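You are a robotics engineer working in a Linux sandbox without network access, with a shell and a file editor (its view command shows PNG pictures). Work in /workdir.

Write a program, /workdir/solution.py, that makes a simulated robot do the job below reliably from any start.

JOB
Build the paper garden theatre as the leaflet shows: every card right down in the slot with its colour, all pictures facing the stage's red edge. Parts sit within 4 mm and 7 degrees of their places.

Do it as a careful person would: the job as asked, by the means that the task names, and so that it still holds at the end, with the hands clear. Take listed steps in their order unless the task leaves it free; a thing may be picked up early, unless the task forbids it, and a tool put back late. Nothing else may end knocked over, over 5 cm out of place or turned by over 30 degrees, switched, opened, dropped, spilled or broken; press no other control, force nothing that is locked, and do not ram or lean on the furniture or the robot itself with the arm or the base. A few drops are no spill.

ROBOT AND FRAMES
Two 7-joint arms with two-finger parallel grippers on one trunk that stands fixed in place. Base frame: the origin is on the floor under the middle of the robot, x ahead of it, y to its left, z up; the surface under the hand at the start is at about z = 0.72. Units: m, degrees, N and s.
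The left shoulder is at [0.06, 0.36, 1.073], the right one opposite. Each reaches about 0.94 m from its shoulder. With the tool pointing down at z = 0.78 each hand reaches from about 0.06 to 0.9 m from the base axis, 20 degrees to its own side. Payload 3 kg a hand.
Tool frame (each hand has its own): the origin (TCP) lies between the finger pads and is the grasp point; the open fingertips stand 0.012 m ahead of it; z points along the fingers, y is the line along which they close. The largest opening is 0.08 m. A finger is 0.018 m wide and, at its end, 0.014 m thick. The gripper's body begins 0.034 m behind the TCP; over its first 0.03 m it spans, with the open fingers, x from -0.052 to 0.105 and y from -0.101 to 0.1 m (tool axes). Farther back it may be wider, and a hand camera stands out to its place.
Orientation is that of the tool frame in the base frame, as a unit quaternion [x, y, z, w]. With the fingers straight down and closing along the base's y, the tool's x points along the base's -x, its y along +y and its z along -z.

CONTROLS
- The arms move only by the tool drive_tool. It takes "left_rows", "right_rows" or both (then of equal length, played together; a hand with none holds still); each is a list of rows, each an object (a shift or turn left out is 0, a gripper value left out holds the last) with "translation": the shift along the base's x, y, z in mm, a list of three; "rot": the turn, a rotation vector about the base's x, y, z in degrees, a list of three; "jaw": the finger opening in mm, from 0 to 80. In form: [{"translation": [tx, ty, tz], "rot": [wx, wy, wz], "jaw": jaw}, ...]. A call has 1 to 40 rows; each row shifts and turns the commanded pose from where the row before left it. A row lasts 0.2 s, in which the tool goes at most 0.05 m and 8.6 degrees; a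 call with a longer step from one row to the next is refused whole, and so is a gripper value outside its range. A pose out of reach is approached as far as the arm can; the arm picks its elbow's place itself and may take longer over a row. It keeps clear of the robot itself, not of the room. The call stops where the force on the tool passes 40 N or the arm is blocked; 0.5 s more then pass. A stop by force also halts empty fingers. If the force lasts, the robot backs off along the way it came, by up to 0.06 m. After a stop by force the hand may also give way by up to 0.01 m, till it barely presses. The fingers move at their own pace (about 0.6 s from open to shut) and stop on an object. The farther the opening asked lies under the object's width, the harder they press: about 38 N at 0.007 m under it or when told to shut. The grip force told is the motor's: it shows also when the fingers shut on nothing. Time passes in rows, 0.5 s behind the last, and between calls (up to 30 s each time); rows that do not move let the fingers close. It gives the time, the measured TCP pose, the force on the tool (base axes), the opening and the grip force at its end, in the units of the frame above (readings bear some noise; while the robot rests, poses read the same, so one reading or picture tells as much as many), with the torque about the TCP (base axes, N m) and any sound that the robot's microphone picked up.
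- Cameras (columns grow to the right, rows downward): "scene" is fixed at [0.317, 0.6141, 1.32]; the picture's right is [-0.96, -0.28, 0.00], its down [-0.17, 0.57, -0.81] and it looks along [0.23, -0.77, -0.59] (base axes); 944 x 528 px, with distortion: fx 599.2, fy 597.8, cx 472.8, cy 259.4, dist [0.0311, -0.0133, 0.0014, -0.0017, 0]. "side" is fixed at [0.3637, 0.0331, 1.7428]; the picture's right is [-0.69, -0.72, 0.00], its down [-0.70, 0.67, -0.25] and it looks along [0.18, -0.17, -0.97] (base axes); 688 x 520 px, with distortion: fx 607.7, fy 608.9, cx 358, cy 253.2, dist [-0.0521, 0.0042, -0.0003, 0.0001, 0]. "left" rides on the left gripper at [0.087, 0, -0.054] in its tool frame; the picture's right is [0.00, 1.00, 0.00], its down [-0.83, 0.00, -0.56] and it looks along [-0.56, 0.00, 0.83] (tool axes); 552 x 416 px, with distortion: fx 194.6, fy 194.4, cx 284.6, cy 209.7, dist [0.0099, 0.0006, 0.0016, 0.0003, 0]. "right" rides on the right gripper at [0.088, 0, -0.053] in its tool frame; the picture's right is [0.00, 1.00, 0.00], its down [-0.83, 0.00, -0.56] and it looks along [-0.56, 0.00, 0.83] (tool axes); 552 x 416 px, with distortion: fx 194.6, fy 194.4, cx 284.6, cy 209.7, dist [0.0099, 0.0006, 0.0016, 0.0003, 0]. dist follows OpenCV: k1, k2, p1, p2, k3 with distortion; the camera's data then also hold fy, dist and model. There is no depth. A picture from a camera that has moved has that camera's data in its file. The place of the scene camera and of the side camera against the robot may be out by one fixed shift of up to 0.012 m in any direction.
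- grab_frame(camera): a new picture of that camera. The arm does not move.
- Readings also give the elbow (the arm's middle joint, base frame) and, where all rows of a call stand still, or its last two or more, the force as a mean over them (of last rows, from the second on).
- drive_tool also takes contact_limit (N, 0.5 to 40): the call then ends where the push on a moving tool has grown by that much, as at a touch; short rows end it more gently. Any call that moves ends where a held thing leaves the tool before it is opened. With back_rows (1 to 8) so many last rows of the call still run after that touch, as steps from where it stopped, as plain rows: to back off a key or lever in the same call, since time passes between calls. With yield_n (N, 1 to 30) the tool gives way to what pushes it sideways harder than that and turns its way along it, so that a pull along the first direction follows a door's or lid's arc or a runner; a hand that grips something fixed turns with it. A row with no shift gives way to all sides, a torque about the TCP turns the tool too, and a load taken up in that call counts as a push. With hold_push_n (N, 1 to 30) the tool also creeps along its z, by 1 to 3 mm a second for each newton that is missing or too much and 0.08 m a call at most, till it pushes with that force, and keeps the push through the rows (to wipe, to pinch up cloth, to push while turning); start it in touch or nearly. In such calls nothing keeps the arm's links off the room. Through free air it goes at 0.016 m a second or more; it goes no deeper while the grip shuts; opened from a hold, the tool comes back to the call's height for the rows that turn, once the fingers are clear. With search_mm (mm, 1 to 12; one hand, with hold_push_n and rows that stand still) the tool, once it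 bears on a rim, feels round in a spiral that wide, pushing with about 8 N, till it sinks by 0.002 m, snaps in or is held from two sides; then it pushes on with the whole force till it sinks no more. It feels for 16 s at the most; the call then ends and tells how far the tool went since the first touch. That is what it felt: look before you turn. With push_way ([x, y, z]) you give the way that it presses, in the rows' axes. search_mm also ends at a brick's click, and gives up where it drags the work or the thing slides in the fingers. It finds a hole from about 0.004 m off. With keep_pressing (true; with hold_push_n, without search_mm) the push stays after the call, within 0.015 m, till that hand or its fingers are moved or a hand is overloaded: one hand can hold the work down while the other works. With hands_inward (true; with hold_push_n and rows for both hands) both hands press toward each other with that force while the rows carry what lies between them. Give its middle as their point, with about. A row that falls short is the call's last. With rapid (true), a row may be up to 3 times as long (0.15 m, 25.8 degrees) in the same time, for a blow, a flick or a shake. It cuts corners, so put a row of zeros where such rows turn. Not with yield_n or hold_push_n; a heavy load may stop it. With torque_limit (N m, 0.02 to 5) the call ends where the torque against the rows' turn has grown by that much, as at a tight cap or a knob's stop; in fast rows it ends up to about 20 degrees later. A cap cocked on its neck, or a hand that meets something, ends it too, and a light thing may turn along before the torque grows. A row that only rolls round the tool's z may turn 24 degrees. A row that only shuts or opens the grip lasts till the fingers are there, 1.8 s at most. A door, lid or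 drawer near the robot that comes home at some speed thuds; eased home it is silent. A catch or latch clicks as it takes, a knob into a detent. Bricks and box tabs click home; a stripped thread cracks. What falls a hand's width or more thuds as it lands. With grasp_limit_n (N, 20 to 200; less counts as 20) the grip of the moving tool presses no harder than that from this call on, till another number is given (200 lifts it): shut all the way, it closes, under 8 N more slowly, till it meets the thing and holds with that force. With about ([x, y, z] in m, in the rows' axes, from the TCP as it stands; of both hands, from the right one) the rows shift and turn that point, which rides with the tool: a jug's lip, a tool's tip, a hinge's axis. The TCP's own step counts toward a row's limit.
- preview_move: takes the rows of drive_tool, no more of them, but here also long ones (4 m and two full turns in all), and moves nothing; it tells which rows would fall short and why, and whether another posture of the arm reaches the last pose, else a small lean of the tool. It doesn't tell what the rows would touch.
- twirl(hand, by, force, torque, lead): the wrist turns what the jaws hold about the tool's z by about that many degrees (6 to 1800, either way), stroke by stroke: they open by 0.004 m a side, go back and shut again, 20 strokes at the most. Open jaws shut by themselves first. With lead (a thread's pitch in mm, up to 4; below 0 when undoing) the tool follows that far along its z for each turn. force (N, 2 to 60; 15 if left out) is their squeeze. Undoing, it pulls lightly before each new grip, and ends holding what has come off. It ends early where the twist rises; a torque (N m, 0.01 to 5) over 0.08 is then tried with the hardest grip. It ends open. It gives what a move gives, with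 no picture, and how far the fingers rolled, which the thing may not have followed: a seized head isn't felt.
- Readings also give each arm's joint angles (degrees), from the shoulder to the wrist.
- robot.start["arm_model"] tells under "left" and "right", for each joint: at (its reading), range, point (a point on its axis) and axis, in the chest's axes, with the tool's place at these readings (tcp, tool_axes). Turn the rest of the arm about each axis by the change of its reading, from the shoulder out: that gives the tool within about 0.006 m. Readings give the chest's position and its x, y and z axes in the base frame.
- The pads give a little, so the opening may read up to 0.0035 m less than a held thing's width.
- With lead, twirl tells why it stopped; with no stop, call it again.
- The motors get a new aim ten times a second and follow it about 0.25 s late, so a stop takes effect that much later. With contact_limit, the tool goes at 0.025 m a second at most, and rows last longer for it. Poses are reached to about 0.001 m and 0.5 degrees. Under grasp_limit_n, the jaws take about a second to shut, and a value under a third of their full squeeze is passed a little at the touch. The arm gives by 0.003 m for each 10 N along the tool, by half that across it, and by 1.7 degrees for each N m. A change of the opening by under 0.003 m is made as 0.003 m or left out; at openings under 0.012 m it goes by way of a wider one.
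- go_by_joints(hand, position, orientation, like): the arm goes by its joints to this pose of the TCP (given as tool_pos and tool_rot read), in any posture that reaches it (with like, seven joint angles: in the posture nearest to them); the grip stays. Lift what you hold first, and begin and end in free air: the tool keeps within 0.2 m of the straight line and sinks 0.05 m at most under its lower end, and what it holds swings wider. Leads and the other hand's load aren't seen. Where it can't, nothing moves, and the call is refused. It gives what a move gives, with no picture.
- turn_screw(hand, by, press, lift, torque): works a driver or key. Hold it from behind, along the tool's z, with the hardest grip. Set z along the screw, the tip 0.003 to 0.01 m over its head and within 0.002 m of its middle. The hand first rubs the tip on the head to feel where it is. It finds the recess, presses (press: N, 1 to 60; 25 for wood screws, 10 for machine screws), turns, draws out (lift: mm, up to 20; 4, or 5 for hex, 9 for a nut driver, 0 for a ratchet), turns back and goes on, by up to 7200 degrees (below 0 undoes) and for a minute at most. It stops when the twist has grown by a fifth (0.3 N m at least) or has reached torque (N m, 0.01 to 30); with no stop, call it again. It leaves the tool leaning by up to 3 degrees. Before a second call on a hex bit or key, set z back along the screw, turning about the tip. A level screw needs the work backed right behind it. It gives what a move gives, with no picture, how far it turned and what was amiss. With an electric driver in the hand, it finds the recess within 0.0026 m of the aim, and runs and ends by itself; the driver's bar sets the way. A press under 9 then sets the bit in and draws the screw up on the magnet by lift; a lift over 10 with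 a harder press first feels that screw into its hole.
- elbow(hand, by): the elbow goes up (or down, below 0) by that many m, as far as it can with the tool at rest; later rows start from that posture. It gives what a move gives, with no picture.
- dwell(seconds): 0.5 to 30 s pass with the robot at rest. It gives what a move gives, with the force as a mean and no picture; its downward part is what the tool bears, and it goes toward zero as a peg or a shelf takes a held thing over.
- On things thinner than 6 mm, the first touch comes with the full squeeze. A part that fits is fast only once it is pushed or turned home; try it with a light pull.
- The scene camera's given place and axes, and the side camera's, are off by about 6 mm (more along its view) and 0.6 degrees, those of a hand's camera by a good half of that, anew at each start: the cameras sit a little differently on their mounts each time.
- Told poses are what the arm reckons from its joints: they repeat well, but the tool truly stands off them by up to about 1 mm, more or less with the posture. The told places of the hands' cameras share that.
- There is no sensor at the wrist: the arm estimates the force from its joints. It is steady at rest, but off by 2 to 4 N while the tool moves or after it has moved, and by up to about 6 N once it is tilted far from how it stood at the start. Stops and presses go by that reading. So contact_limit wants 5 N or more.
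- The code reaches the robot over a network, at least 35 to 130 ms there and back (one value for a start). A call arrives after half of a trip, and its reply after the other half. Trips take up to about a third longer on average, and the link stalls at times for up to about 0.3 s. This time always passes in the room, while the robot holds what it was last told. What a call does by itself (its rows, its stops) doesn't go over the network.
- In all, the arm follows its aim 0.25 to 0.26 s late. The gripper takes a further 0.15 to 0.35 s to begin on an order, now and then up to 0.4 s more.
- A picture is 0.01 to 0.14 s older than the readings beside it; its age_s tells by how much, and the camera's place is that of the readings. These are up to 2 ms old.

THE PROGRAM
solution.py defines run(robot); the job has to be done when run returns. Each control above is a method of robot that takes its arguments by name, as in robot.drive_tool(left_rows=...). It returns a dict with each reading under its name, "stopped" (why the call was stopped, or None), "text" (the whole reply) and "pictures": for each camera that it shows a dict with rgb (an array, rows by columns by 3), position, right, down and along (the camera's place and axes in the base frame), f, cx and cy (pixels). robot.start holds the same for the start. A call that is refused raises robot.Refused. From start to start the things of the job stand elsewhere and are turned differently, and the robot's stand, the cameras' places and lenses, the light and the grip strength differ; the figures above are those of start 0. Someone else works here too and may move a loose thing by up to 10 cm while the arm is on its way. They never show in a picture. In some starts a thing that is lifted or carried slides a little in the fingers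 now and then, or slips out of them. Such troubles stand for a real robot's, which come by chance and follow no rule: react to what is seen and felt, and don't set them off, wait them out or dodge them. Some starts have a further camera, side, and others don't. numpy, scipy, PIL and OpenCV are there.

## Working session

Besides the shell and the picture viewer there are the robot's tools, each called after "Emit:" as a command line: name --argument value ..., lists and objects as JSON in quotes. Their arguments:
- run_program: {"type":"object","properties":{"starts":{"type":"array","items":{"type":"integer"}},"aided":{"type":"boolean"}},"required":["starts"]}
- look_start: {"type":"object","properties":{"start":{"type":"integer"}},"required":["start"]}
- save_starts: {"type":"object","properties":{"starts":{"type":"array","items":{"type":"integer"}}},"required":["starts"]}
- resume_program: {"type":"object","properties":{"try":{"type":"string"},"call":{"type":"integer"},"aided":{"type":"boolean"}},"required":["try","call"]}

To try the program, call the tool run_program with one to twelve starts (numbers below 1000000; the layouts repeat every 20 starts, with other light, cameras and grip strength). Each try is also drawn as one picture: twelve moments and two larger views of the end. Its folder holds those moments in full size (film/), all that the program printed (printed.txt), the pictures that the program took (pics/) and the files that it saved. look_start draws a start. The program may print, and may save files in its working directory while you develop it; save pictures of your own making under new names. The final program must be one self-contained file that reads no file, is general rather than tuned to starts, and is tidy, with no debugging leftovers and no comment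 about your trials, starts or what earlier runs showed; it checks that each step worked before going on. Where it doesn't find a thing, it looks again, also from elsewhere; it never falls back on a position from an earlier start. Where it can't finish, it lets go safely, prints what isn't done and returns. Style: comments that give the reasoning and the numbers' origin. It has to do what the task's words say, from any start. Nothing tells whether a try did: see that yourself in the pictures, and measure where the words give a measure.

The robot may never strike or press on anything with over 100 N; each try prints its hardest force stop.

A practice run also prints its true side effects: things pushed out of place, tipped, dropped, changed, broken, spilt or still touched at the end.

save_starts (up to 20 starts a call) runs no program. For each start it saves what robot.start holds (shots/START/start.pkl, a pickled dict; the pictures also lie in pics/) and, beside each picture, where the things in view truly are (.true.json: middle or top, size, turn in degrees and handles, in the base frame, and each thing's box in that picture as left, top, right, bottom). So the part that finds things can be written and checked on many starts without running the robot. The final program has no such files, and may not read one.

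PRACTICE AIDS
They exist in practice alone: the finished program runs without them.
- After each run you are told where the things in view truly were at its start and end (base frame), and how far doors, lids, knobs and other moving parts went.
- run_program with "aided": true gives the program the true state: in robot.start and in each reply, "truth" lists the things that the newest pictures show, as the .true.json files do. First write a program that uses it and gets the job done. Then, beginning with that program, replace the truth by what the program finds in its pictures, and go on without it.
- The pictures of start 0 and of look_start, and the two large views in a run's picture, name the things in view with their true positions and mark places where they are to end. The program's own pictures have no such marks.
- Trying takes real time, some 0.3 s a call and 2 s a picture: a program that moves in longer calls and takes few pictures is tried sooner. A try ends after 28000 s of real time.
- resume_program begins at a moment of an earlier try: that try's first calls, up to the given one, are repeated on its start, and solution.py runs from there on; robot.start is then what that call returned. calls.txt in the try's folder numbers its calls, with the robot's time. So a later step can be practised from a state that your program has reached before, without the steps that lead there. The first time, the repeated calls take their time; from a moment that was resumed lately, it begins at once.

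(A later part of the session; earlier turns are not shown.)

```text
arch left t=237.7 p=[ 500.2 -169.4  893.4] rel=[  -0.2   -0.6 -107.4] (-90.0, 0, [0.73, 0.843]) w=0.0122

start 10: the program ran to its end; ended at 226 s after 141 calls; force stops 0; side effects: pt scene2 on the floor; picture: runs/005_start10/film.png
truly, at the start (base frame, m): card rose middle [0.515, -0.21, 0.756], turned -90.0 degrees; card tulip middle [0.515, -0.278, 0.757], turned -90.0 degrees; card daisy middle [0.515, -0.346, 0.757], turned -90.0 degrees; card lupin middle [0.515, -0.414, 0.758], turned -90.0 degrees; card toadstool middle [0.59, -0.21, 0.75], turned -90.0 degrees; card bird middle [0.59, -0.278, 0.753], turned -90.0 degrees; card butterfly middle [0.59, -0.346, 0.756], turned -90.0 degrees; card watering can middle [0.59, -0.414, 0.747], turned -90.0 degrees; card clipped tree middle [0.665, -0.21, 0.758], turned -90.0 degrees; card gate middle [0.665, -0.278, 0.749], turned -90.0 degrees; card backdrop middle [0.742, 0.13, 0.782], turned -90.0 degrees; card arch middle [0.568, 0.13, 0.782], turned -90.0 degrees; card arch middle [0.684, 0.13, 0.782], turned -90.0 degrees; card arch middle [0.51, 0.13, 0.782], turned -90.0 degrees; card arch middle [0.626, 0.13, 0.782], turned -90.0 degrees; card comb middle [0.63, 0.245, 0.742], turned 0.0 degrees
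truly, at the end (base frame, m): card rose middle [0.593, -0.104, 0.76], turned -87.0 degrees; card tulip middle [0.623, -0.097, 0.761], turned -87.0 degrees; card daisy middle [0.617, -0.024, 0.761], turned -87.0 degrees; card lupin middle [0.649, -0.032, 0.762], turned -87.0 degrees; card toadstool middle [0.555, -0.02, 0.754], turned -87.0 degrees; card bird middle [0.681, -0.074, 0.757], turned -87.0 degrees; card butterfly middle [0.651, -0.085, 0.76], turned -87.0 degrees; card watering can middle [0.561, -0.114, 0.751], turned -87.0 degrees; card clipped tree middle [0.678, -0.041, 0.762], turned -87.0 degrees; card gate middle [0.652, -0.268, 0.749], turned -87.0 degrees; card backdrop middle [0.693, -0.057, 0.787], turned -87.0 degrees; card arch middle [0.663, -0.058, 0.787], turned -87.0 degrees; card arch middle [0.357, 0.1, 0.057], turned 90.0 degrees; card arch middle [0.473, 0.131, 0.782], turned -87.0 degrees; card arch middle [0.587, 0.138, 0.783], turned -87.0 degrees; card comb middle [0.587, 0.253, 0.742], turned 3.0 degrees
 
backdrop hover t=167.4 p=[720.7 -70.7 857.4] rel=[ -0.7  -0.3 -46.4] (-90.0, 0, [0.754, 0.868]) w=0.0031  
backdrop near t=168.2 p=[719.4 -70.1 852.2] rel=[ -0.4   0.1 -46.2] (-90.0, 0, [0.749, 0.863]) w=0.0031  
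backdrop in t=171.3 p=[721.2 -69.8 832.7] rel=[ -0.2  -0.2 -46.7] (-90.0, 0, [0.73, 0.843]) w=0.0031 stopped in row 11 (left hand): the force on the tool changed by as muc 
backdrop left t=173.6 p=[721.6 -69.8 892.7] rel=[  -1.6    0.8 -106.7] (-90.0, 0, [0.73, 0.843]) w=0.0121  
arch grip t=178.2 p=[568.5 130.3 829.7] rel=[ -0.5  -0.3 -46.7] (-90.0, 0, [0.726, 0.839]) w=0.0031  
arch lift t=179.8 p=[568.3 129.2 954.3] rel=[ -0.3  -0.2 -47.3] (-90.0, 0, [0.851, 0.964]) w=0.0031  
arch over t=182.0 p=[689.4 -70.3 954.1] rel=[ -0.4   0.3 -47.1] (-90.0, 0, [0.85, 0.963]) w=0.0031  
arch hover t=183.4 p=[689.6 -69.6 856.4] rel=[ -0.6  -0.4 -47.4] (-90.0, 0, [0.753, 0.866]) w=0.0031  
arch near t=184.2 p=[690.5 -70.4 852.2] rel=[ -0.5   0.4 -47.2] (-90.0, 0, [0.748, 0.862]) w=0.0031  
arch in t=187.3 p=[690.8 -69.6 833.7] rel=[  0.2  -0.4 -46.7] (-90.0, 0, [0.73, 0.843]) w=0.0031 stopped in row 11 (left hand): the force on the tool changed by as muc 
arch left t=190.1 p=[690.3 -69.9 893.6] rel=[  -2.3    0.9 -106.6] (-90.0, 3, [0.73, 0.843]) w=0.0121  
arch grip t=194.1 p=[684.9 130.4 828.9] rel=[ -0.9  -0.4 -45.9] (-90.0, 0, [0.726, 0.839]) w=0.0031  
arch lift t=196.0 p=[683.8 130.2 954.1] rel=[  0.2  -0.2 -46.1] (-90.0, 0, [0.851, 0.965]) w=0.0031  
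arch over t=198.0 p=[659.7 -70.1 953.5] rel=[  0.3  -0.9 -46.5] (-90.0, 0, [0.85, 0.964]) w=0.0031  
arch hover t=199.4 p=[660.3 -70.5 857.7] rel=[ -0.3  -0.5 -46.7] (-90.0, 0, [0.755, 0.868]) w=0.0031  
arch near t=200.2 p=[660.7 -69.9 851.6] rel=[ -0.7  -0.1 -46.6] (-90.0, 1, [0.748, 0.862]) w=0.0031  
arch in t=202.1 p=[659.3 -70.3 845.8] rel=[ -0.3   0.3 -45.8] (-90.0, 1, [0.743, 0.856]) w=0.0031 stopped in row 6 (left hand): the force on the tool changed by as much 
MISS
arch grip t=214.4 p=[509.9 130.  829.3] rel=[-36.9   1.  -47.3] (-87.0, 0, [0.726, 0.839]) w=0.0  
arch lift t=216.0 p=[509.3 130.1 954.1] rel=[ -36.3    0.9 -172.1] (-87.0, 0, [0.726, 0.839]) w=0.0  
DROP [('card arch', [0.357, 0.1, 0.057], 90.0, 180, [0.0, 0.113])]
arch grip t=222.1 p=[626.8 130.5 828.9] rel=[-39.8   7.5 -45.9] (-87.0, 2, [0.726, 0.839]) w=0.0  
arch lift t=223.8 p=[625.  130.2 954. ] rel=[ -38.     7.8 -171. ] (-87.0, 2, [0.726, 0.839]) w=0.0  
DROP [('card arch', [0.357, 0.1, 0.057], 90.0, 180, [0.0, 0.113])]

start 11: the program ran to its end; ended at 209 s after 134 calls; force stops 4, the hardest at 56 N; side effects: pt scene0 on the floor; picture: runs/005_start11/film.png
truly, at the start (base frame, m): card rose middle [0.465, -0.16, 0.756], turned -90.0 degrees; card tulip middle [0.465, -0.228, 0.757], turned -90.0 degrees; card daisy middle [0.465, -0.296, 0.757], turned -90.0 degrees; card lupin middle [0.465, -0.364, 0.758], turned -90.0 degrees; card toadstool middle [0.54, -0.16, 0.75], turned -90.0 degrees; card bird middle [0.54, -0.228, 0.753], turned -90.0 degrees; card butterfly middle [0.54, -0.296, 0.756], turned -90.0 degrees; card watering can middle [0.54, -0.364, 0.747], turned -90.0 degrees; card clipped tree middle [0.615, -0.16, 0.758], turned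 -90.0 degrees; card gate middle [0.615, -0.228, 0.749], turned -90.0 degrees; card backdrop middle [0.692, 0.18, 0.782], turned -90.0 degrees; card arch middle [0.518, 0.18, 0.782], turned -90.0 degrees; card arch middle [0.634, 0.18, 0.782], turned -90.0 degrees; card arch middle [0.46, 0.18, 0.782], turned -90.0 degrees; card arch middle [0.576, 0.18, 0.782], turned -90.0 degrees; card comb middle [0.58, 0.295, 0.742], turned 0.0 degrees
truly, at the end (base frame, m): card rose middle [0.559, -0.059, 0.76], turned -89.0 degrees; card tulip middle [0.589, -0.053, 0.761], turned -89.0 degrees; card daisy middle [0.588, 0.018, 0.761], turned -89.0 degrees; card lupin middle [0.619, 0.01, 0.762], turned -89.0 degrees; card toadstool middle [0.525, 0.026, 0.754], turned -89.0 degrees; card bird middle [0.596, -0.161, 0.738], turned -89.0 degrees; card butterfly middle [0.619, -0.043, 0.76], turned -89.0 degrees; card watering can middle [0.526, -0.068, 0.751], turned -89.0 degrees; card clipped tree middle [0.649, 0.0, 0.762], turned -89.0 degrees; card gate middle [0.558, -0.018, 0.753], turned -89.0 degrees; card backdrop middle [0.275, 0.251, 0.001], turned 0.0 degrees; card arch middle [0.507, 0.181, 0.782], turned -89.0 degrees; card arch middle [0.5, 0.183, 0.84], turned -90.0 degrees; card arch middle [0.449, 0.18, 0.782], turned -89.0 degrees; card arch middle [0.564, 0.182, 0.783], turned -89.0 degrees; card comb middle [0.569, 0.297, 0.742], turned 1.0 degrees
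3 764.9] rel=[ -0.1  -0.3 -10.9] (-90.0, 0, [0.73, 0.777]) w=0.0031 stopped in row 11 (right hand): the force on the tool changed by as mu 
toadstool left t=152.9 p=[532.   25.  824.6] rel=[  0.    0.  -70.6] (-90.0, 0, [0.73, 0.777]) w=0.0121  
backdrop grip t=162.7 p=[691.9 180.3 829.3] rel=[  0.1  -0.3 -47.3] (-90.0, 0, [0.726, 0.839]) w=0.0031  
backdrop lift t=164.3 p=[692.4 179.5 953.2] rel=[  0.6   0.5 -47.2] (-90.0, 0, [0.85, 0.963]) w=0.0031  
backdrop over t=166.3 p=[670.3 -19.5 953.5] rel=[  0.7   0.5 -46.5] (-90.0, 0, [0.85, 0.963]) w=0.0031  
backdrop hover t=167.7 p=[669.6 -20.2 857.5] rel=[  0.4   0.2 -46.5] (-90.0, 0, [0.754, 0.868]) w=0.0031  
backdrop near t=168.5 p=[669.5 -20.5 852.8] rel=[  0.5   0.5 -46.8] (-90.0, 0, [0.749, 0.863]) w=0.0031  
backdrop in t=170.3 p=[671.3 -19.8 846.1] rel=[  0.7  -0.2 -47.1] (-90.0, 0, [0.743, 0.856]) w=0.0031 stopped in row 6 (left hand): the force on the tool changed by as much 
MISS
arch grip t=183.2 p=[522.9 179.8 851. ] rel=[-21.9   0.2 -68. ] (-89.0, 2, [0.726, 0.839]) w=0.0  
arch lift t=184.6 p=[517.7 180.4 954. ] rel=[ -14.7   -0.4 -172. ] (-89.0, 0, [0.726, 0.839]) w=0.0  
DROP [('card bird', [0.594, -0.162, 0.738], -88.0, 80, [0.718, 0.759]), ('card backdrop', [0.275, 0.251, 0.001], 0.0, 90, [0.0, 0.003])]
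arch grip t=190.5 p=[635.9 179.9 844.6] rel=[-10.9   2.1 -62.6] (-89.0, 7, [0.726, 0.838]) w=0.0 stopped in row 1 (left hand): the force on the tool passed its limit a 
arch lift t=191.9 p=[635.2 180.1 952.3] rel=[ -5.2   2.9 -63.3] (-90.0, 1, [0.833, 0.946]) w=0.0  
DROP [('card bird', [0.596, -0.161, 0.738], -89.0, 80, [0.718, 0.759]), ('card backdrop', [0.275, 0.251, 0.001], 0.0, 90, [0.0, 0.003])]
arch grip t=198.3 p=[461.4 179.3 854. ] rel=[ 34.6   3.7 -14. ] (-90.0, 90, [0.839, 0.842]) w=0.0  
arch lift t=199.7 p=[459.9 180.4 952.7] rel=[  40.1    2.6 -112.7] (-90.0, 90, [0.839, 0.842]) w=0.0  
DROP [('card bird', [0.596, -0.161, 0.738], -89.0, 80, [0.718, 0.759]), ('card backdrop', [0.275, 0.251, 0.001], 0.0, 90, [0.0, 0.003]), ('card arch', [0.5, 0.183, 0.84], -90.0, 90, [0.839, 0.842])]
arch grip t=205.6 p=[575.9 179.9 850.9] rel=[ -5.9   2.1 -68.9] (-89.0, 5, [0.726, 0.839]) w=0.0  
arch lift t=207.0 p=[576.2 180.6 954.1] rel=[ -76.2    2.4 -114.1] (-90.0, 90, [0.839, 0.842]) w=0.0  
DROP [('card bird', [0.596, -0.161, 0.738], -89.0, 80, [0.718, 0.759]), ('card backdrop', [0.275, 0.251, 0.001], 0.0, 90, [0.0, 0.003]), ('card arch', [0.5, 0.183, 0.84], -90.0, 90, [0.839, 0.842])]

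start 12: the program ran to its end; ended at 246 s after 153 calls; force stops 0; side effects: pt rose on the floor; picture: runs/005_start12/film.png
truly, at the start (base frame, m): card rose middle [0.465, -0.16, 0.756], turned -90.0 degrees; card tulip middle [0.465, -0.228, 0.757], turned -90.0 degrees; card daisy middle [0.465, -0.296, 0.757], turned -90.0 degrees; card lupin middle [0.465, -0.364, 0.758], turned -90.0 degrees; card toadstool middle [0.54, -0.16, 0.75], turned -90.0 degrees; card bird middle [0.54, -0.228, 0.753], turned -90.0 degrees; card butterfly middle [0.54, -0.296, 0.756], turned -90.0 degrees; card watering can middle [0.54, -0.364, 0.747], turned -90.0 degrees; card clipped tree middle [0.615, -0.16, 0.758], turned -90.0 degrees; card gate middle [0.615, -0.228, 0.749], turned -90.0 degrees; card backdrop middle [0.692, 0.18, 0.782], turned -90.0 degrees; card arch middle [0.518, 0.18, 0.782], turned -90.0 degrees; card arch middle [0.634, 0.18, 0.782], turned -90.0 degrees; card arch middle [0.46, 0.18, 0.782], turned -90.0 degrees; card arch middle [0.576, 0.18, 0.782], turned -90.0 degrees; card comb middle [0.58, 0.295, 0.742], turned 0.0 degrees
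truly, at the end (base frame, m): card rose middle [0.399, -0.593, 0.001], turned -76.0 degrees; card tulip middle [0.595, -0.056, 0.761], turned -90.0 degrees; card daisy middle [0.596, 0.016, 0.761], turned -90.0 degrees; card lupin middle [0.625, 0.008, 0.762], turned -90.0 degrees; card toadstool middle [0.532, 0.026, 0.754], turned -90.0 degrees; card bird middle [0.655, -0.037, 0.757], turned -90.0 degrees; card butterfly middle [0.625, -0.046, 0.76], turned -90.0 degrees; card watering can middle [0.532, -0.069, 0.751], turned -90.0 degrees; card clipped tree middle [0.656, -0.003, 0.762], turned -90.0 degrees; card gate middle [0.565, -0.019, 0.753], turned -90.0 degrees; card backdrop middle [0.67, -0.02, 0.786], turned -90.0 degrees; card arch middle [0.64, -0.02, 0.786], turned -90.0 degrees; card arch middle [0.61, -0.019, 0.786], turned -90.0 degrees; card arch middle [0.58, -0.019, 0.786], turned -90.0 degrees; card arch middle [0.552, -0.02, 0.787], turned -90.0 degrees; card comb middle [0.58, 0.295, 0.742], turned 0.0 degrees
 833.3] rel=[ -0.7  -0.1 -47.3] (-90.0, 0, [0.73, 0.843]) w=0.003 stopped in row 11 (left hand): the force on the tool changed by as muc 
arch left t=199.8 p=[640.  -19.  892.9] rel=[   0.    -1.  -106.9] (-90.0, 0, [0.73, 0.843]) w=0.012  
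arch grip t=203.8 p=[634.3 179.4 829. ] rel=[ -0.3   0.6 -46. ] (-90.0, 0, [0.726, 0.839]) w=0.003  
arch lift t=205.3 p=[633.5 180.  953.4] rel=[ -0.5   1.  -46.4] (-90.0, 0, [0.85, 0.963]) w=0.003  
arch over t=207.4 p=[610.3 -20.  954.2] rel=[ -0.3   1.  -46.2] (-90.0, 0, [0.851, 0.964]) w=0.003  
arch hover t=208.8 p=[609.8 -20.4 857.7] rel=[  0.2   0.4 -46.7] (-90.0, 0, [0.754, 0.868]) w=0.003  
arch near t=209.6 p=[609.6 -19.9 852. ] rel=[  0.4   1.9 -46. ] (-90.0, 0, [0.749, 0.862]) w=0.003  
arch in t=212.4 p=[610.6 -20.4 833. ] rel=[ -0.6   1.4 -46. ] (-90.0, 0, [0.73, 0.843]) w=0.003 stopped in row 11 (left hand): the force on the tool changed by as muc 
arch left t=214.9 p=[610.  -19.6 893. ] rel=[   0.     0.6 -107. ] (-90.0, 0, [0.73, 0.843]) w=0.012  
arch grip t=219.1 p=[459.7 179.5 829.2] rel=[  0.3   0.5 -47.2] (-90.0, 0, [0.726, 0.839]) w=0.003  
arch lift t=220.7 p=[460.5 180.4 954.6] rel=[ -0.5   0.6 -46.6] (-90.0, 0, [0.851, 0.964]) w=0.003  
arch over t=222.9 p=[579.6 -20.  953.1] rel=[ -0.6   1.  -47.1] (-90.0, 0, [0.849, 0.963]) w=0.003  
arch hover t=224.3 p=[580.1 -20.6 857.6] rel=[ -0.1   1.6 -46.6] (-90.0, 0, [0.754, 0.868]) w=0.003  
arch near t=225.1 p=[579.4 -19.6 851.7] rel=[  0.6   0.6 -46.7] (-90.0, 0, [0.748, 0.862]) w=0.003  
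arch in t=227.9 p=[580.4 -20.3 833.5] rel=[ -0.4   1.3 -46.5] (-90.0, 0, [0.73, 0.844]) w=0.003 stopped in row 11 (left hand): the force on the tool changed by as muc 
arch left t=230.6 p=[580.6 -20.1 894.2] rel=[  -0.6    1.1 -108.2] (-90.0, 0, [0.73, 0.843]) w=0.012  
arch grip t=234.6 p=[576.4 180.4 828.4] rel=[ -0.4  -0.4 -45.4] (-90.0, 0, [0.726, 0.839]) w=0.003  
arch lift t=236.2 p=[575.9 179.6 953.9] rel=[  0.1   0.4 -45.9] (-90.0, 0, [0.851, 0.964]) w=0.003  
arch over t=238.1 p=[549.8 -19.5 954.8] rel=[  0.2  -0.5 -45.8] (-90.0, 0, [0.852, 0.965]) w=0.003  
arch hover t=239.5 p=[549.8 -20.6 855.9] rel=[  0.2  -0.4 -45.9] (-90.0, 0, [0.753, 0.866]) w=0.003  
arch near t=240.3 p=[550.6 -20.4 852.8] rel=[ -0.6  -0.6 -45.8] (-90.0, 0, [0.75, 0.864]) w=0.003  
arch in t=243.1 p=[550.4 -19.5 832.4] rel=[ -0.4  -0.5 -46.4] (-90.0, 0, [0.73, 0.843]) w=0.003  
arch left t=245.8 p=[549.6 -19.5 892.3] rel=[   2.4   -0.5 -105.3] (-90.0, 2, [0.73, 0.843]) w=0.012

start 14: the program ran to its end; ended at 232 s after 148 calls; force stops 0; side effects: none; picture: runs/005_start14/film.png
truly, at the start (base frame, m): card rose middle [0.415, -0.16, 0.756], turned -90.0 degrees; card tulip middle [0.415, -0.228, 0.757], turned -90.0 degrees; card daisy middle [0.415, -0.296, 0.757], turned -90.0 degrees; card lupin middle [0.415, -0.364, 0.758], turned -90.0 degrees; card toadstool middle [0.49, -0.16, 0.75], turned -90.0 degrees; card bird middle [0.49, -0.228, 0.753], turned -90.0 degrees; card butterfly middle [0.49, -0.296, 0.756], turned -90.0 degrees; card watering can middle [0.49, -0.364, 0.747], turned -90.0 degrees; card clipped tree middle [0.565, -0.16, 0.758], turned -90.0 degrees; card gate middle [0.565, -0.228, 0.749], turned -90.0 degrees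; card backdrop middle [0.642, 0.18, 0.782], turned -90.0 degrees; card arch middle [0.468, 0.18, 0.782], turned -90.0 degrees; card arch middle [0.584, 0.18, 0.782], turned -90.0 degrees; card arch middle [0.41, 0.18, 0.782], turned -90.0 degrees; card arch middle [0.526, 0.18, 0.782], turned -90.0 degrees; card comb middle [0.53, 0.295, 0.742], turned 0.0 degrees
truly, at the end (base frame, m): card rose middle [0.515, -0.061, 0.76], turned -90.0 degrees; card tulip middle [0.545, -0.056, 0.761], turned -90.0 degrees; card daisy middle [0.546, 0.017, 0.761], turned -90.0 degrees; card lupin middle [0.576, 0.008, 0.762], turned -90.0 degrees; card toadstool middle [0.482, 0.025, 0.754], turned -90.0 degrees; card bird middle [0.605, -0.036, 0.757], turned -90.0 degrees; card butterfly middle [0.575, -0.046, 0.76], turned -90.0 degrees; card watering can middle [0.482, -0.069, 0.751], turned -90.0 degrees; card clipped tree middle [0.605, -0.004, 0.762], turned -90.0 degrees; card gate middle [0.516, -0.019, 0.753], turned -90.0 degrees; card backdrop middle [0.642, 0.181, 0.782], turned -90.0 degrees; card arch middle [0.59, -0.02, 0.786], turned -90.0 degrees; card arch middle [0.56, -0.019, 0.786], turned -90.0 degrees; card arch middle [0.53, -0.02, 0.786], turned -90.0 degrees; card arch middle [0.501, -0.02, 0.786], turned -90.0 degrees; card comb middle [0.53, 0.295, 0.742], turned 0.0 degrees
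 0.9 -47.4] (-90.0, 0, [0.73, 0.843]) w=0.0029  
arch left t=185.4 p=[590.2 -19.8 890.1] rel=[  -0.2    0.8 -104.1] (-90.0, 0, [0.73, 0.843]) w=0.012  
arch grip t=189.4 p=[584.9 179.6 828.6] rel=[ -0.9   0.4 -45.6] (-90.0, 1, [0.726, 0.839]) w=0.0029  
arch lift t=191.1 p=[583.7 180.1 953.7] rel=[  0.3   0.9 -46.7] (-90.0, 0, [0.851, 0.964]) w=0.0029  
arch over t=193.1 p=[560.5 -20.4 953.9] rel=[  0.5   0.4 -45.9] (-90.0, 1, [0.851, 0.964]) w=0.0029  
arch hover t=194.5 p=[559.3 -19.3 857.4] rel=[ -0.3   0.3 -46.4] (-90.0, 0, [0.755, 0.868]) w=0.0029  
arch near t=195.3 p=[559.8 -20.6 851.5] rel=[  0.2   0.6 -46.5] (-90.0, 0, [0.749, 0.862]) w=0.0029  
arch in t=198.4 p=[560.9 -19.3 832.9] rel=[  0.1   0.3 -46.9] (-90.0, 0, [0.73, 0.843]) w=0.0029 stopped in row 11 (left hand): the force on the tool changed by as muc 
arch left t=201.3 p=[559.8 -19.5 892.5] rel=[   0.2    0.5 -106.5] (-90.0, 0, [0.73, 0.843]) w=0.012  
arch grip t=205.5 p=[410.9 179.8 829.1] rel=[ -0.9   0.2 -46.1] (-90.0, 0, [0.726, 0.839]) w=0.0029  
arch lift t=207.1 p=[409.2 179.8 954. ] rel=[ -0.2   0.2 -47. ] (-90.0, 0, [0.851, 0.964]) w=0.0029  
arch over t=209.3 p=[531.3 -20.  954.5] rel=[ -0.3   0.  -46.5] (-90.0, 0, [0.851, 0.965]) w=0.0029  
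arch hover t=210.8 p=[528.8 -20.1 856.4] rel=[  0.2   0.1 -46.4] (-90.0, 0, [0.753, 0.867]) w=0.0029  
arch near t=211.6 p=[530.2 -20.2 852. ] rel=[ -0.2   0.2 -47. ] (-90.0, 0, [0.748, 0.862]) w=0.0029  
arch in t=214.6 p=[530.7 -20.1 833.5] rel=[  0.3   0.1 -46.5] (-90.0, 0, [0.73, 0.843]) w=0.0029 stopped in row 11 (left hand): the force on the tool changed by as muc 
arch left t=217.2 p=[530.3 -19.9 892.9] rel=[  -0.3   -0.1 -106.9] (-90.0, 0, [0.73, 0.843]) w=0.012  
arch grip t=221.2 p=[525.9 180.  829. ] rel=[  0.1   0.  -46. ] (-90.0, 0, [0.726, 0.839]) w=0.0029  
arch lift t=222.8 p=[526.1 179.4 954.1] rel=[ -0.1  -0.4 -47.1] (-90.0, 0, [0.85, 0.964]) w=0.0029  
arch over t=224.8 p=[500.7 -19.9 953.6] rel=[  0.3  -0.1 -46.6] (-90.0, 1, [0.85, 0.964]) w=0.0029  
arch hover t=226.2 p=[499.2 -19.1 856.7] rel=[ -0.2   0.1 -46.7] (-90.0, 1, [0.753, 0.867]) w=0.0029  
arch near t=227.1 p=[500.5 -20.4 852. ] rel=[ -0.5   0.4 -47. ] (-90.0, 1, [0.748, 0.863]) w=0.0029  
arch in t=229.3 p=[500.3 -19.5 841.9] rel=[ -0.3  -0.5 -46.9] (-90.0, 0, [0.738, 0.853]) w=0.0029 stopped in row 8 (left hand): the force on the tool changed by as much 
arch left t=231.8 p=[500.7 -20.  902.1] rel=[   0.3    0.  -116.1] (-90.0, 0, [0.73, 0.843]) w=0.012

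start 16: the program ran to its end; ended at 241 s after 152 calls; force stops 0; side effects: none; picture: runs/005_start16/film.png
truly, at the start (base frame, m): card rose middle [0.415, -0.31, 0.756], turned -90.0 degrees; card tulip middle [0.415, -0.378, 0.757], turned -90.0 degrees; card daisy middle [0.415, -0.446, 0.757], turned -90.0 degrees; card lupin middle [0.415, -0.514, 0.758], turned -90.0 degrees; card toadstool middle [0.49, -0.31, 0.75], turned -90.0 degrees; card bird middle [0.49, -0.378, 0.753], turned -90.0 degrees; card butterfly middle [0.49, -0.446, 0.756], turned -90.0 degrees; card watering can middle [0.49, -0.514, 0.747], turned -90.0 degrees; card clipped tree middle [0.565, -0.31, 0.758], turned -90.0 degrees; card gate middle [0.565, -0.378, 0.749], turned -90.0 degrees; card backdrop middle [0.642, 0.03, 0.782], turned -90.0 degrees; card arch middle [0.468, 0.03, 0.782], turned -90.0 degrees; card arch middle [0.584, 0.03, 0.782], turned -90.0 degrees; card arch middle [0.41, 0.03, 0.782], turned -90.0 degrees; card arch middle [0.526, 0.03, 0.782], turned -90.0 degrees; card comb middle [0.53, 0.145, 0.742], turned 0.0 degrees
truly, at the end (base frame, m): card rose middle [0.515, -0.211, 0.76], turned -90.0 degrees; card tulip middle [0.545, -0.207, 0.761], turned -90.0 degrees; card daisy middle [0.545, -0.135, 0.761], turned -90.0 degrees; card lupin middle [0.575, -0.144, 0.762], turned -90.0 degrees; card toadstool middle [0.482, -0.125, 0.754], turned -90.0 degrees; card bird middle [0.605, -0.188, 0.757], turned -90.0 degrees; card butterfly middle [0.575, -0.196, 0.76], turned -90.0 degrees; card watering can middle [0.482, -0.221, 0.751], turned -90.0 degrees; card clipped tree middle [0.605, -0.154, 0.762],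 turned -90.0 degrees; card gate middle [0.515, -0.171, 0.753], turned -90.0 degrees; card backdrop middle [0.62, -0.171, 0.786], turned -90.0 degrees; card arch middle [0.59, -0.171, 0.786], turned -90.0 degrees; card arch middle [0.56, -0.171, 0.786], turned -90.0 degrees; card arch middle [0.53, -0.17, 0.786], turned -90.0 degrees; card arch middle [0.5, -0.17, 0.786], turned -90.0 degrees; card comb middle [0.53, 0.145, 0.742], turned 0.0 degrees
c 
arch left t=193.1 p=[ 589.9 -168.6  892.9] rel=[   0.1   -2.4 -106.9] (-90.0, 0, [0.73, 0.843]) w=0.012  
arch grip t=198.6 p=[584.4  31.1 830.4] rel=[ -0.4  -1.1 -47.4] (-90.0, 0, [0.726, 0.839]) w=0.0029  
arch lift t=200.2 p=[583.6  30.2 954.3] rel=[ -0.6  -1.2 -48.3] (-90.0, 0, [0.85, 0.963]) w=0.0029  
arch over t=202.2 p=[ 560.6 -169.3  954. ] rel=[  0.4  -0.7 -48. ] (-90.0, 0, [0.849, 0.963]) w=0.0029  
arch hover t=203.6 p=[ 558.9 -170.5  857.2] rel=[  0.1  -0.5 -48.2] (-90.0, 0, [0.752, 0.866]) w=0.0029  
arch near t=204.4 p=[ 560.5 -169.6  851.7] rel=[ -0.5  -1.4 -47.7] (-90.0, 0, [0.747, 0.861]) w=0.0029  
arch in t=207.3 p=[ 560.1 -170.2  834.3] rel=[ -0.1  -0.8 -48.3] (-90.0, 0, [0.73, 0.843]) w=0.0029 stopped in row 11 (left hand): the force on the tool changed by as muc 
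arch left t=210.0 p=[ 560.1 -170.7  894.6] rel=[  -0.1   -0.3 -108.6] (-90.0, 0, [0.73, 0.843]) w=0.012  
arch grip t=214.2 p=[409.5  30.2 829.2] rel=[  0.5  -0.2 -46.2] (-90.0, 0, [0.726, 0.839]) w=0.0029  
arch lift t=215.8 p=[410.1  30.4 954.1] rel=[ -0.1  -0.4 -47.1] (-90.0, 0, [0.851, 0.964]) w=0.0029  
arch over t=218.0 p=[ 530.3 -170.9  953.9] rel=[ -0.3  -0.1 -46.9] (-90.0, 0, [0.85, 0.964]) w=0.0029  
arch hover t=219.4 p=[ 530.5 -170.4  857.2] rel=[ -0.5  -0.6 -47.2] (-90.0, 0, [0.753, 0.868]) w=0.0029  
arch near t=220.2 p=[ 529.2 -169.1  852.4] rel=[ -0.2   0.1 -46.4] (-90.0, 0, [0.749, 0.863]) w=0.0029  
arch in t=223.2 p=[ 530.6 -170.5  833.4] rel=[ -0.6   0.5 -46.4] (-90.0, 0, [0.73, 0.843]) w=0.0029 stopped in row 11 (left hand): the force on the tool changed by as muc 
arch left t=225.7 p=[ 530.4 -170.1  892.8] rel=[  -1.4    0.1 -105.8] (-90.0, 2, [0.73, 0.843]) w=0.012  
arch grip t=229.8 p=[526.2  29.8 829.1] rel=[ -0.2   0.2 -47.1] (-90.0, 0, [0.726, 0.839]) w=0.0029  
arch lift t=231.4 p=[526.5  29.9 954. ] rel=[ -0.5   0.1 -46. ] (-90.0, 0, [0.851, 0.964]) w=0.0029  
arch over t=233.4 p=[ 499.4 -170.5  953.6] rel=[ -0.4   0.5 -46.6] (-90.0, 0, [0.85, 0.964]) w=0.0029  
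arch hover t=234.8 p=[ 500.4 -170.   856.9] rel=[ -0.4   0.  -46.9] (-90.0, 1, [0.753, 0.868]) w=0.0029  
arch near t=235.6 p=[ 499.8 -169.7  852.2] rel=[  0.2   0.7 -46.2] (-90.0, 0, [0.749, 0.862]) w=0.0029  
arch in t=238.7 p=[ 499.7 -170.4  832.9] rel=[  0.3   0.4 -46.9] (-90.0, 0, [0.73, 0.843]) w=0.0029 stopped in row 11 (left hand): the force on the tool changed by as muc 
arch left t=241.1 p=[ 499.9 -170.1  892.2] rel=[   0.1    0.1 -106.2] (-90.0, 0, [0.73, 0.843]) w=0.012

start 17: the program ran to its end; ended at 218 s after 142 calls; force stops 0; side effects: pt daisy on the floor; picture: runs/005_start17/film.png
truly, at the start (base frame, m): card rose middle [0.465, -0.21, 0.756], turned -90.0 degrees; card tulip middle [0.465, -0.278, 0.757], turned -90.0 degrees; card daisy middle [0.465, -0.346, 0.757], turned -90.0 degrees; card lupin middle [0.465, -0.414, 0.758], turned -90.0 degrees; card toadstool middle [0.54, -0.21, 0.75], turned -90.0 degrees; card bird middle [0.54, -0.278, 0.753], turned -90.0 degrees; card butterfly middle [0.54, -0.346, 0.756], turned -90.0 degrees; card watering can middle [0.54, -0.414, 0.747], turned -90.0 degrees; card clipped tree middle [0.615, -0.21, 0.758], turned -90.0 degrees; card gate middle [0.615, -0.278, 0.749], turned -90.0 degrees; card backdrop middle [0.692, 0.13, 0.782], turned -90.0 degrees; card arch middle [0.518, 0.13, 0.782], turned -90.0 degrees; card arch middle [0.634, 0.13, 0.782], turned -90.0 degrees; card arch middle [0.46, 0.13, 0.782], turned -90.0 degrees; card arch middle [0.576, 0.13, 0.782], turned -90.0 degrees; card comb middle [0.58, 0.245, 0.742], turned 0.0 degrees
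truly, at the end (base frame, m): card rose middle [0.565, -0.111, 0.76], turned -90.0 degrees; card tulip middle [0.595, -0.106, 0.761], turned -90.0 degrees; card daisy middle [0.33, -0.646, 0.001], turned -23.0 degrees; card lupin middle [0.625, -0.043, 0.762], turned -90.0 degrees; card toadstool middle [0.531, -0.025, 0.754], turned -90.0 degrees; card bird middle [0.654, -0.086, 0.757], turned -90.0 degrees; card butterfly middle [0.586, -0.21, 0.756], turned -89.0 degrees; card watering can middle [0.532, -0.12, 0.751], turned -90.0 degrees; card clipped tree middle [0.654, -0.054, 0.762], turned -90.0 degrees; card gate middle [0.614, -0.278, 0.749], turned -90.0 degrees; card backdrop middle [0.669, -0.07, 0.786], turned -90.0 degrees; card arch middle [0.516, 0.129, 0.783], turned -90.0 degrees; card arch middle [0.61, -0.07, 0.786], turned -90.0 degrees; card arch middle [0.579, -0.07, 0.786], turned -90.0 degrees; card arch middle [0.55, -0.07, 0.787], turned -90.0 degrees; card comb middle [0.58, 0.245, 0.742], turned 0.0 degrees
-90.0, 2, [0.726, 0.839]) w=0.0 stopped in row 4 (left hand): the held thing left the tool; the comman 
DROP [('card daisy', [0.33, -0.646, 0.001], -23.0, 90, [0.0, 0.003])]
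arch grip t=176.4 p=[634.2 129.8 829.1] rel=[ -0.2   0.2 -46.1] (-90.0, 0, [0.726, 0.839]) w=0.003  
arch lift t=178.0 p=[634.4 130.2 954. ] rel=[ -0.4  -0.2 -47. ] (-90.0, 0, [0.85, 0.964]) w=0.003  
arch over t=180.0 p=[610.4 -70.4 954.8] rel=[  0.6   0.4 -46.8] (-90.0, 0, [0.852, 0.965]) w=0.003  
arch hover t=181.3 p=[608.9 -70.2 857. ] rel=[  0.1   0.2 -47. ] (-90.0, 0, [0.754, 0.867]) w=0.003  
arch near t=182.1 p=[610.7 -70.1 852.4] rel=[  0.3   0.1 -46.4] (-90.0, 0, [0.749, 0.862]) w=0.003  
arch in t=184.9 p=[609.6 -69.9 833.2] rel=[  0.4  -0.1 -46.2] (-90.0, 0, [0.73, 0.843]) w=0.003 stopped in row 11 (left hand): the force on the tool changed by as muc 
arch left t=187.3 p=[609.1 -69.3 892.2] rel=[   0.9   -0.7 -106.2] (-90.0, 0, [0.73, 0.843]) w=0.012  
arch grip t=191.4 p=[459.6 130.5 830.3] rel=[  0.4  -0.5 -47.3] (-90.0, 0, [0.726, 0.839]) w=0.003  
arch lift t=193.0 p=[460.6 129.9 954.1] rel=[  0.4   0.1 -48.1] (-90.0, 0, [0.85, 0.963]) w=0.003  
arch over t=195.1 p=[579.8 -70.7 953.8] rel=[  0.2  -0.3 -47.8] (-90.0, 0, [0.85, 0.963]) w=0.003  
arch hover t=196.5 p=[580.4 -69.9 857.3] rel=[ -0.4  -1.1 -47.3] (-90.0, 1, [0.752, 0.867]) w=0.003  
arch near t=197.3 p=[579.8 -70.  852. ] rel=[  0.2   0.  -47. ] (-90.0, 0, [0.748, 0.861]) w=0.003  
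arch in t=200.2 p=[579.7 -69.7 834.1] rel=[  0.3  -0.3 -48.1] (-90.0, 0, [0.73, 0.843]) w=0.003 stopped in row 11 (left hand): the force on the tool changed by as muc 
arch left t=202.6 p=[579.2 -70.  893.1] rel=[  -1.2    0.  -106.1] (-90.0, 2, [0.73, 0.843]) w=0.012  
arch grip t=206.6 p=[576.5 130.2 829.5] rel=[ -0.5  -0.2 -46.5] (-90.0, 0, [0.726, 0.839]) w=0.003  
arch lift t=208.1 p=[575.2 130.  954.2] rel=[ -0.2   0.  -47.2] (-90.0, 0, [0.85, 0.964]) w=0.003  
arch over t=210.1 p=[551.  -70.4 954.2] rel=[  0.   -0.6 -47.2] (-90.0, 0, [0.85, 0.964]) w=0.003  
arch hover t=211.5 p=[548.4 -70.  856.7] rel=[  0.6   0.  -46.7] (-90.0, 0, [0.753, 0.866]) w=0.003  
arch near t=212.2 p=[550.9 -69.5 852.3] rel=[  0.1  -0.5 -47.3] (-90.0, 0, [0.749, 0.862]) w=0.003  
arch in t=215.3 p=[549.6 -70.2 833.5] rel=[  0.4   0.2 -46.5] (-90.0, 0, [0.73, 0.843]) w=0.003 stopped in row 11 (left hand): the force on the tool changed by as muc 
arch left t=217.7 p=[549.9 -70.2 892.8] rel=[   0.1    0.2 -105.8] (-90.0, 1, [0.73, 0.843]) w=0.012

start 19: the program ran to its end; ended at 240 s after 152 calls; force stops 1, the hardest at 53 N; side effects: pt scene2 on the floor; pt scene3 on the floor; pt scene4 on the floor; picture: runs/005_start19/film.png
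truly, at the start (base frame, m): card rose middle [0.515, -0.26, 0.756], turned -90.0 degrees; card tulip middle [0.515, -0.328, 0.757], turned -90.0 degrees; card daisy middle [0.515, -0.396, 0.757], turned -90.0 degrees; card lupin middle [0.515, -0.464, 0.758], turned -90.0 degrees; card toadstool middle [0.59, -0.26, 0.75], turned -90.0 degrees; card bird middle [0.59, -0.328, 0.753], turned -90.0 degrees; card butterfly middle [0.59, -0.396, 0.756], turned -90.0 degrees; card watering can middle [0.59, -0.464, 0.747], turned -90.0 degrees; card clipped tree middle [0.665, -0.26, 0.758], turned -90.0 degrees; card gate middle [0.665, -0.328, 0.749], turned -90.0 degrees; card backdrop middle [0.742, 0.08, 0.782], turned -90.0 degrees; card arch middle [0.568, 0.08, 0.782], turned -90.0 degrees; card arch middle [0.684, 0.08, 0.782], turned -90.0 degrees; card arch middle [0.51, 0.08, 0.782], turned -90.0 degrees; card arch middle [0.626, 0.08, 0.782], turned -90.0 degrees; card comb middle [0.63, 0.195, 0.742], turned 0.0 degrees
truly, at the end (base frame, m): card rose middle [0.613, -0.159, 0.76], turned -90.0 degrees; card tulip middle [0.643, -0.154, 0.761], turned -90.0 degrees; card daisy middle [0.643, -0.082, 0.761], turned -90.0 degrees; card lupin middle [0.673, -0.091, 0.762], turned -90.0 degrees; card toadstool middle [0.58, -0.073, 0.754], turned -90.0 degrees; card bird middle [0.703, -0.135, 0.757], turned -90.0 degrees; card butterfly middle [0.673, -0.144, 0.76], turned -90.0 degrees; card watering can middle [0.58, -0.168, 0.751], turned -90.0 degrees; card clipped tree middle [0.703, -0.102, 0.762], turned -90.0 degrees; card gate middle [0.613, -0.119, 0.753], turned -90.0 degrees; card backdrop middle [0.442, 0.153, 0.725], turned -98.0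 degrees; card arch middle [0.564, 0.082, 0.782], turned -90.0 degrees; card arch middle [0.307, 0.127, 0.001], turned 90.0 degrees; card arch middle [0.301, 0.449, 0.001], turned -88.0 degrees; card arch middle [0.418, 0.452, 0.001], turned -84.0 degrees; card comb middle [0.626, 0.197, 0.742], turned 0.0 degrees
0.898]) w=0.0031  
backdrop in t=165.5 p=[ 716.8 -110.1  888.1] rel=[  0.2   0.1 -46.1] (-90.0, 0, [0.785, 0.899]) w=0.0031  
MISS
arch grip t=174.9 p=[574.3  80.  854.4] rel=[-11.3   1.  -72.4] (-89.0, 2, [0.726, 0.839]) w=0.0  
arch lift t=176.5 p=[567.1  79.9 954.1] rel=[  -4.1    1.1 -171.1] (-89.0, 2, [0.726, 0.839]) w=0.0  
DROP [('card backdrop', [0.538, 0.115, 0.841], -144.0, 90, [0.839, 0.842])]
arch grip t=182.3 p=[683.   79.9 828. ] rel=[ -1.    2.1 -45. ] (-90.0, 2, [0.726, 0.839]) w=0.0031  
arch lift t=183.9 p=[685.3  79.8 954.5] rel=[  0.7   2.2 -45.5] (-90.0, 1, [0.852, 0.965]) w=0.0031  
arch over t=185.8 p=[ 660.1 -118.4  953.6] rel=[ -0.1   2.4 -45.6] (-90.0, 0, [0.852, 0.965]) w=0.0031  
arch hover t=187.2 p=[ 660.1 -120.9  857.6] rel=[ -0.1   1.9 -45.6] (-90.0, 0, [0.755, 0.869]) w=0.0031  
arch near t=187.9 p=[ 659.9 -120.7  851.4] rel=[  0.1   2.7 -45.4] (-90.0, 0, [0.749, 0.862]) w=0.0031  
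arch in t=189.8 p=[ 660.9 -119.8  845. ] rel=[ -0.9   2.8 -45. ] (-90.0, 0, [0.743, 0.856]) w=0.0031 stopped in row 7 (left hand): the force on the tool changed by as much 
MISS
arch grip t=203.7 p=[508.1  78.1 828.3] rel=[ -1.1   2.9 -45.3] (-90.0, 1, [0.726, 0.839]) w=0.0031  
arch lift t=205.3 p=[511.5  80.1 954. ] rel=[ -0.5   2.9 -46. ] (-90.0, 1, [0.851, 0.965]) w=0.0031  
arch over t=207.6 p=[ 629.3 -119.7  953.2] rel=[  0.7   2.7 -46.2] (-90.0, 1, [0.85, 0.964]) w=0.0031  
arch hover t=209.1 p=[ 630.4 -120.8  857.9] rel=[ -0.4   2.8 -45.9] (-90.0, 0, [0.755, 0.869]) w=0.0031  
arch near t=209.8 p=[ 629.9 -119.1  851.8] rel=[  0.1   3.1 -45.8] (-90.0, 0, [0.749, 0.862]) w=0.0031  
arch in t=211.6 p=[ 630.5 -120.4  845.6] rel=[  0.5   2.4 -45.6] (-90.0, 0, [0.743, 0.856]) w=0.0031 stopped in row 6 (left hand): the force on the tool changed by as much 
MISS
arch grip t=224.4 p=[625.4  80.  827.9] rel=[ -1.4   2.  -44.9] (-90.0, 2, [0.726, 0.839]) w=0.0026  
arch lift t=225.9 p=[626.1  80.5 954.6] rel=[ -0.1   2.5 -45.6] (-90.0, 1, [0.852, 0.966]) w=0.0031  
arch over t=227.9 p=[ 600.1 -120.5  953.2] rel=[ -0.1   2.5 -45.2] (-90.0, 0, [0.851, 0.964]) w=0.0031  
arch hover t=229.3 p=[ 600.1 -119.6  857.1] rel=[ -0.1   2.6 -46.1] (-90.0, 0, [0.755, 0.868]) w=0.0031  
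arch near t=230.0 p=[ 600.1 -119.9  851.8] rel=[ -0.1   2.9 -45.8] (-90.0, 0, [0.75, 0.863]) w=0.0031  
arch in t=232.0 p=[ 600.7 -120.4  845.2] rel=[  0.3   2.4 -45.2] (-90.0, 0, [0.743, 0.856]) w=0.0031 stopped in row 7 (left hand): the force on the tool changed by as much 
MISS
```

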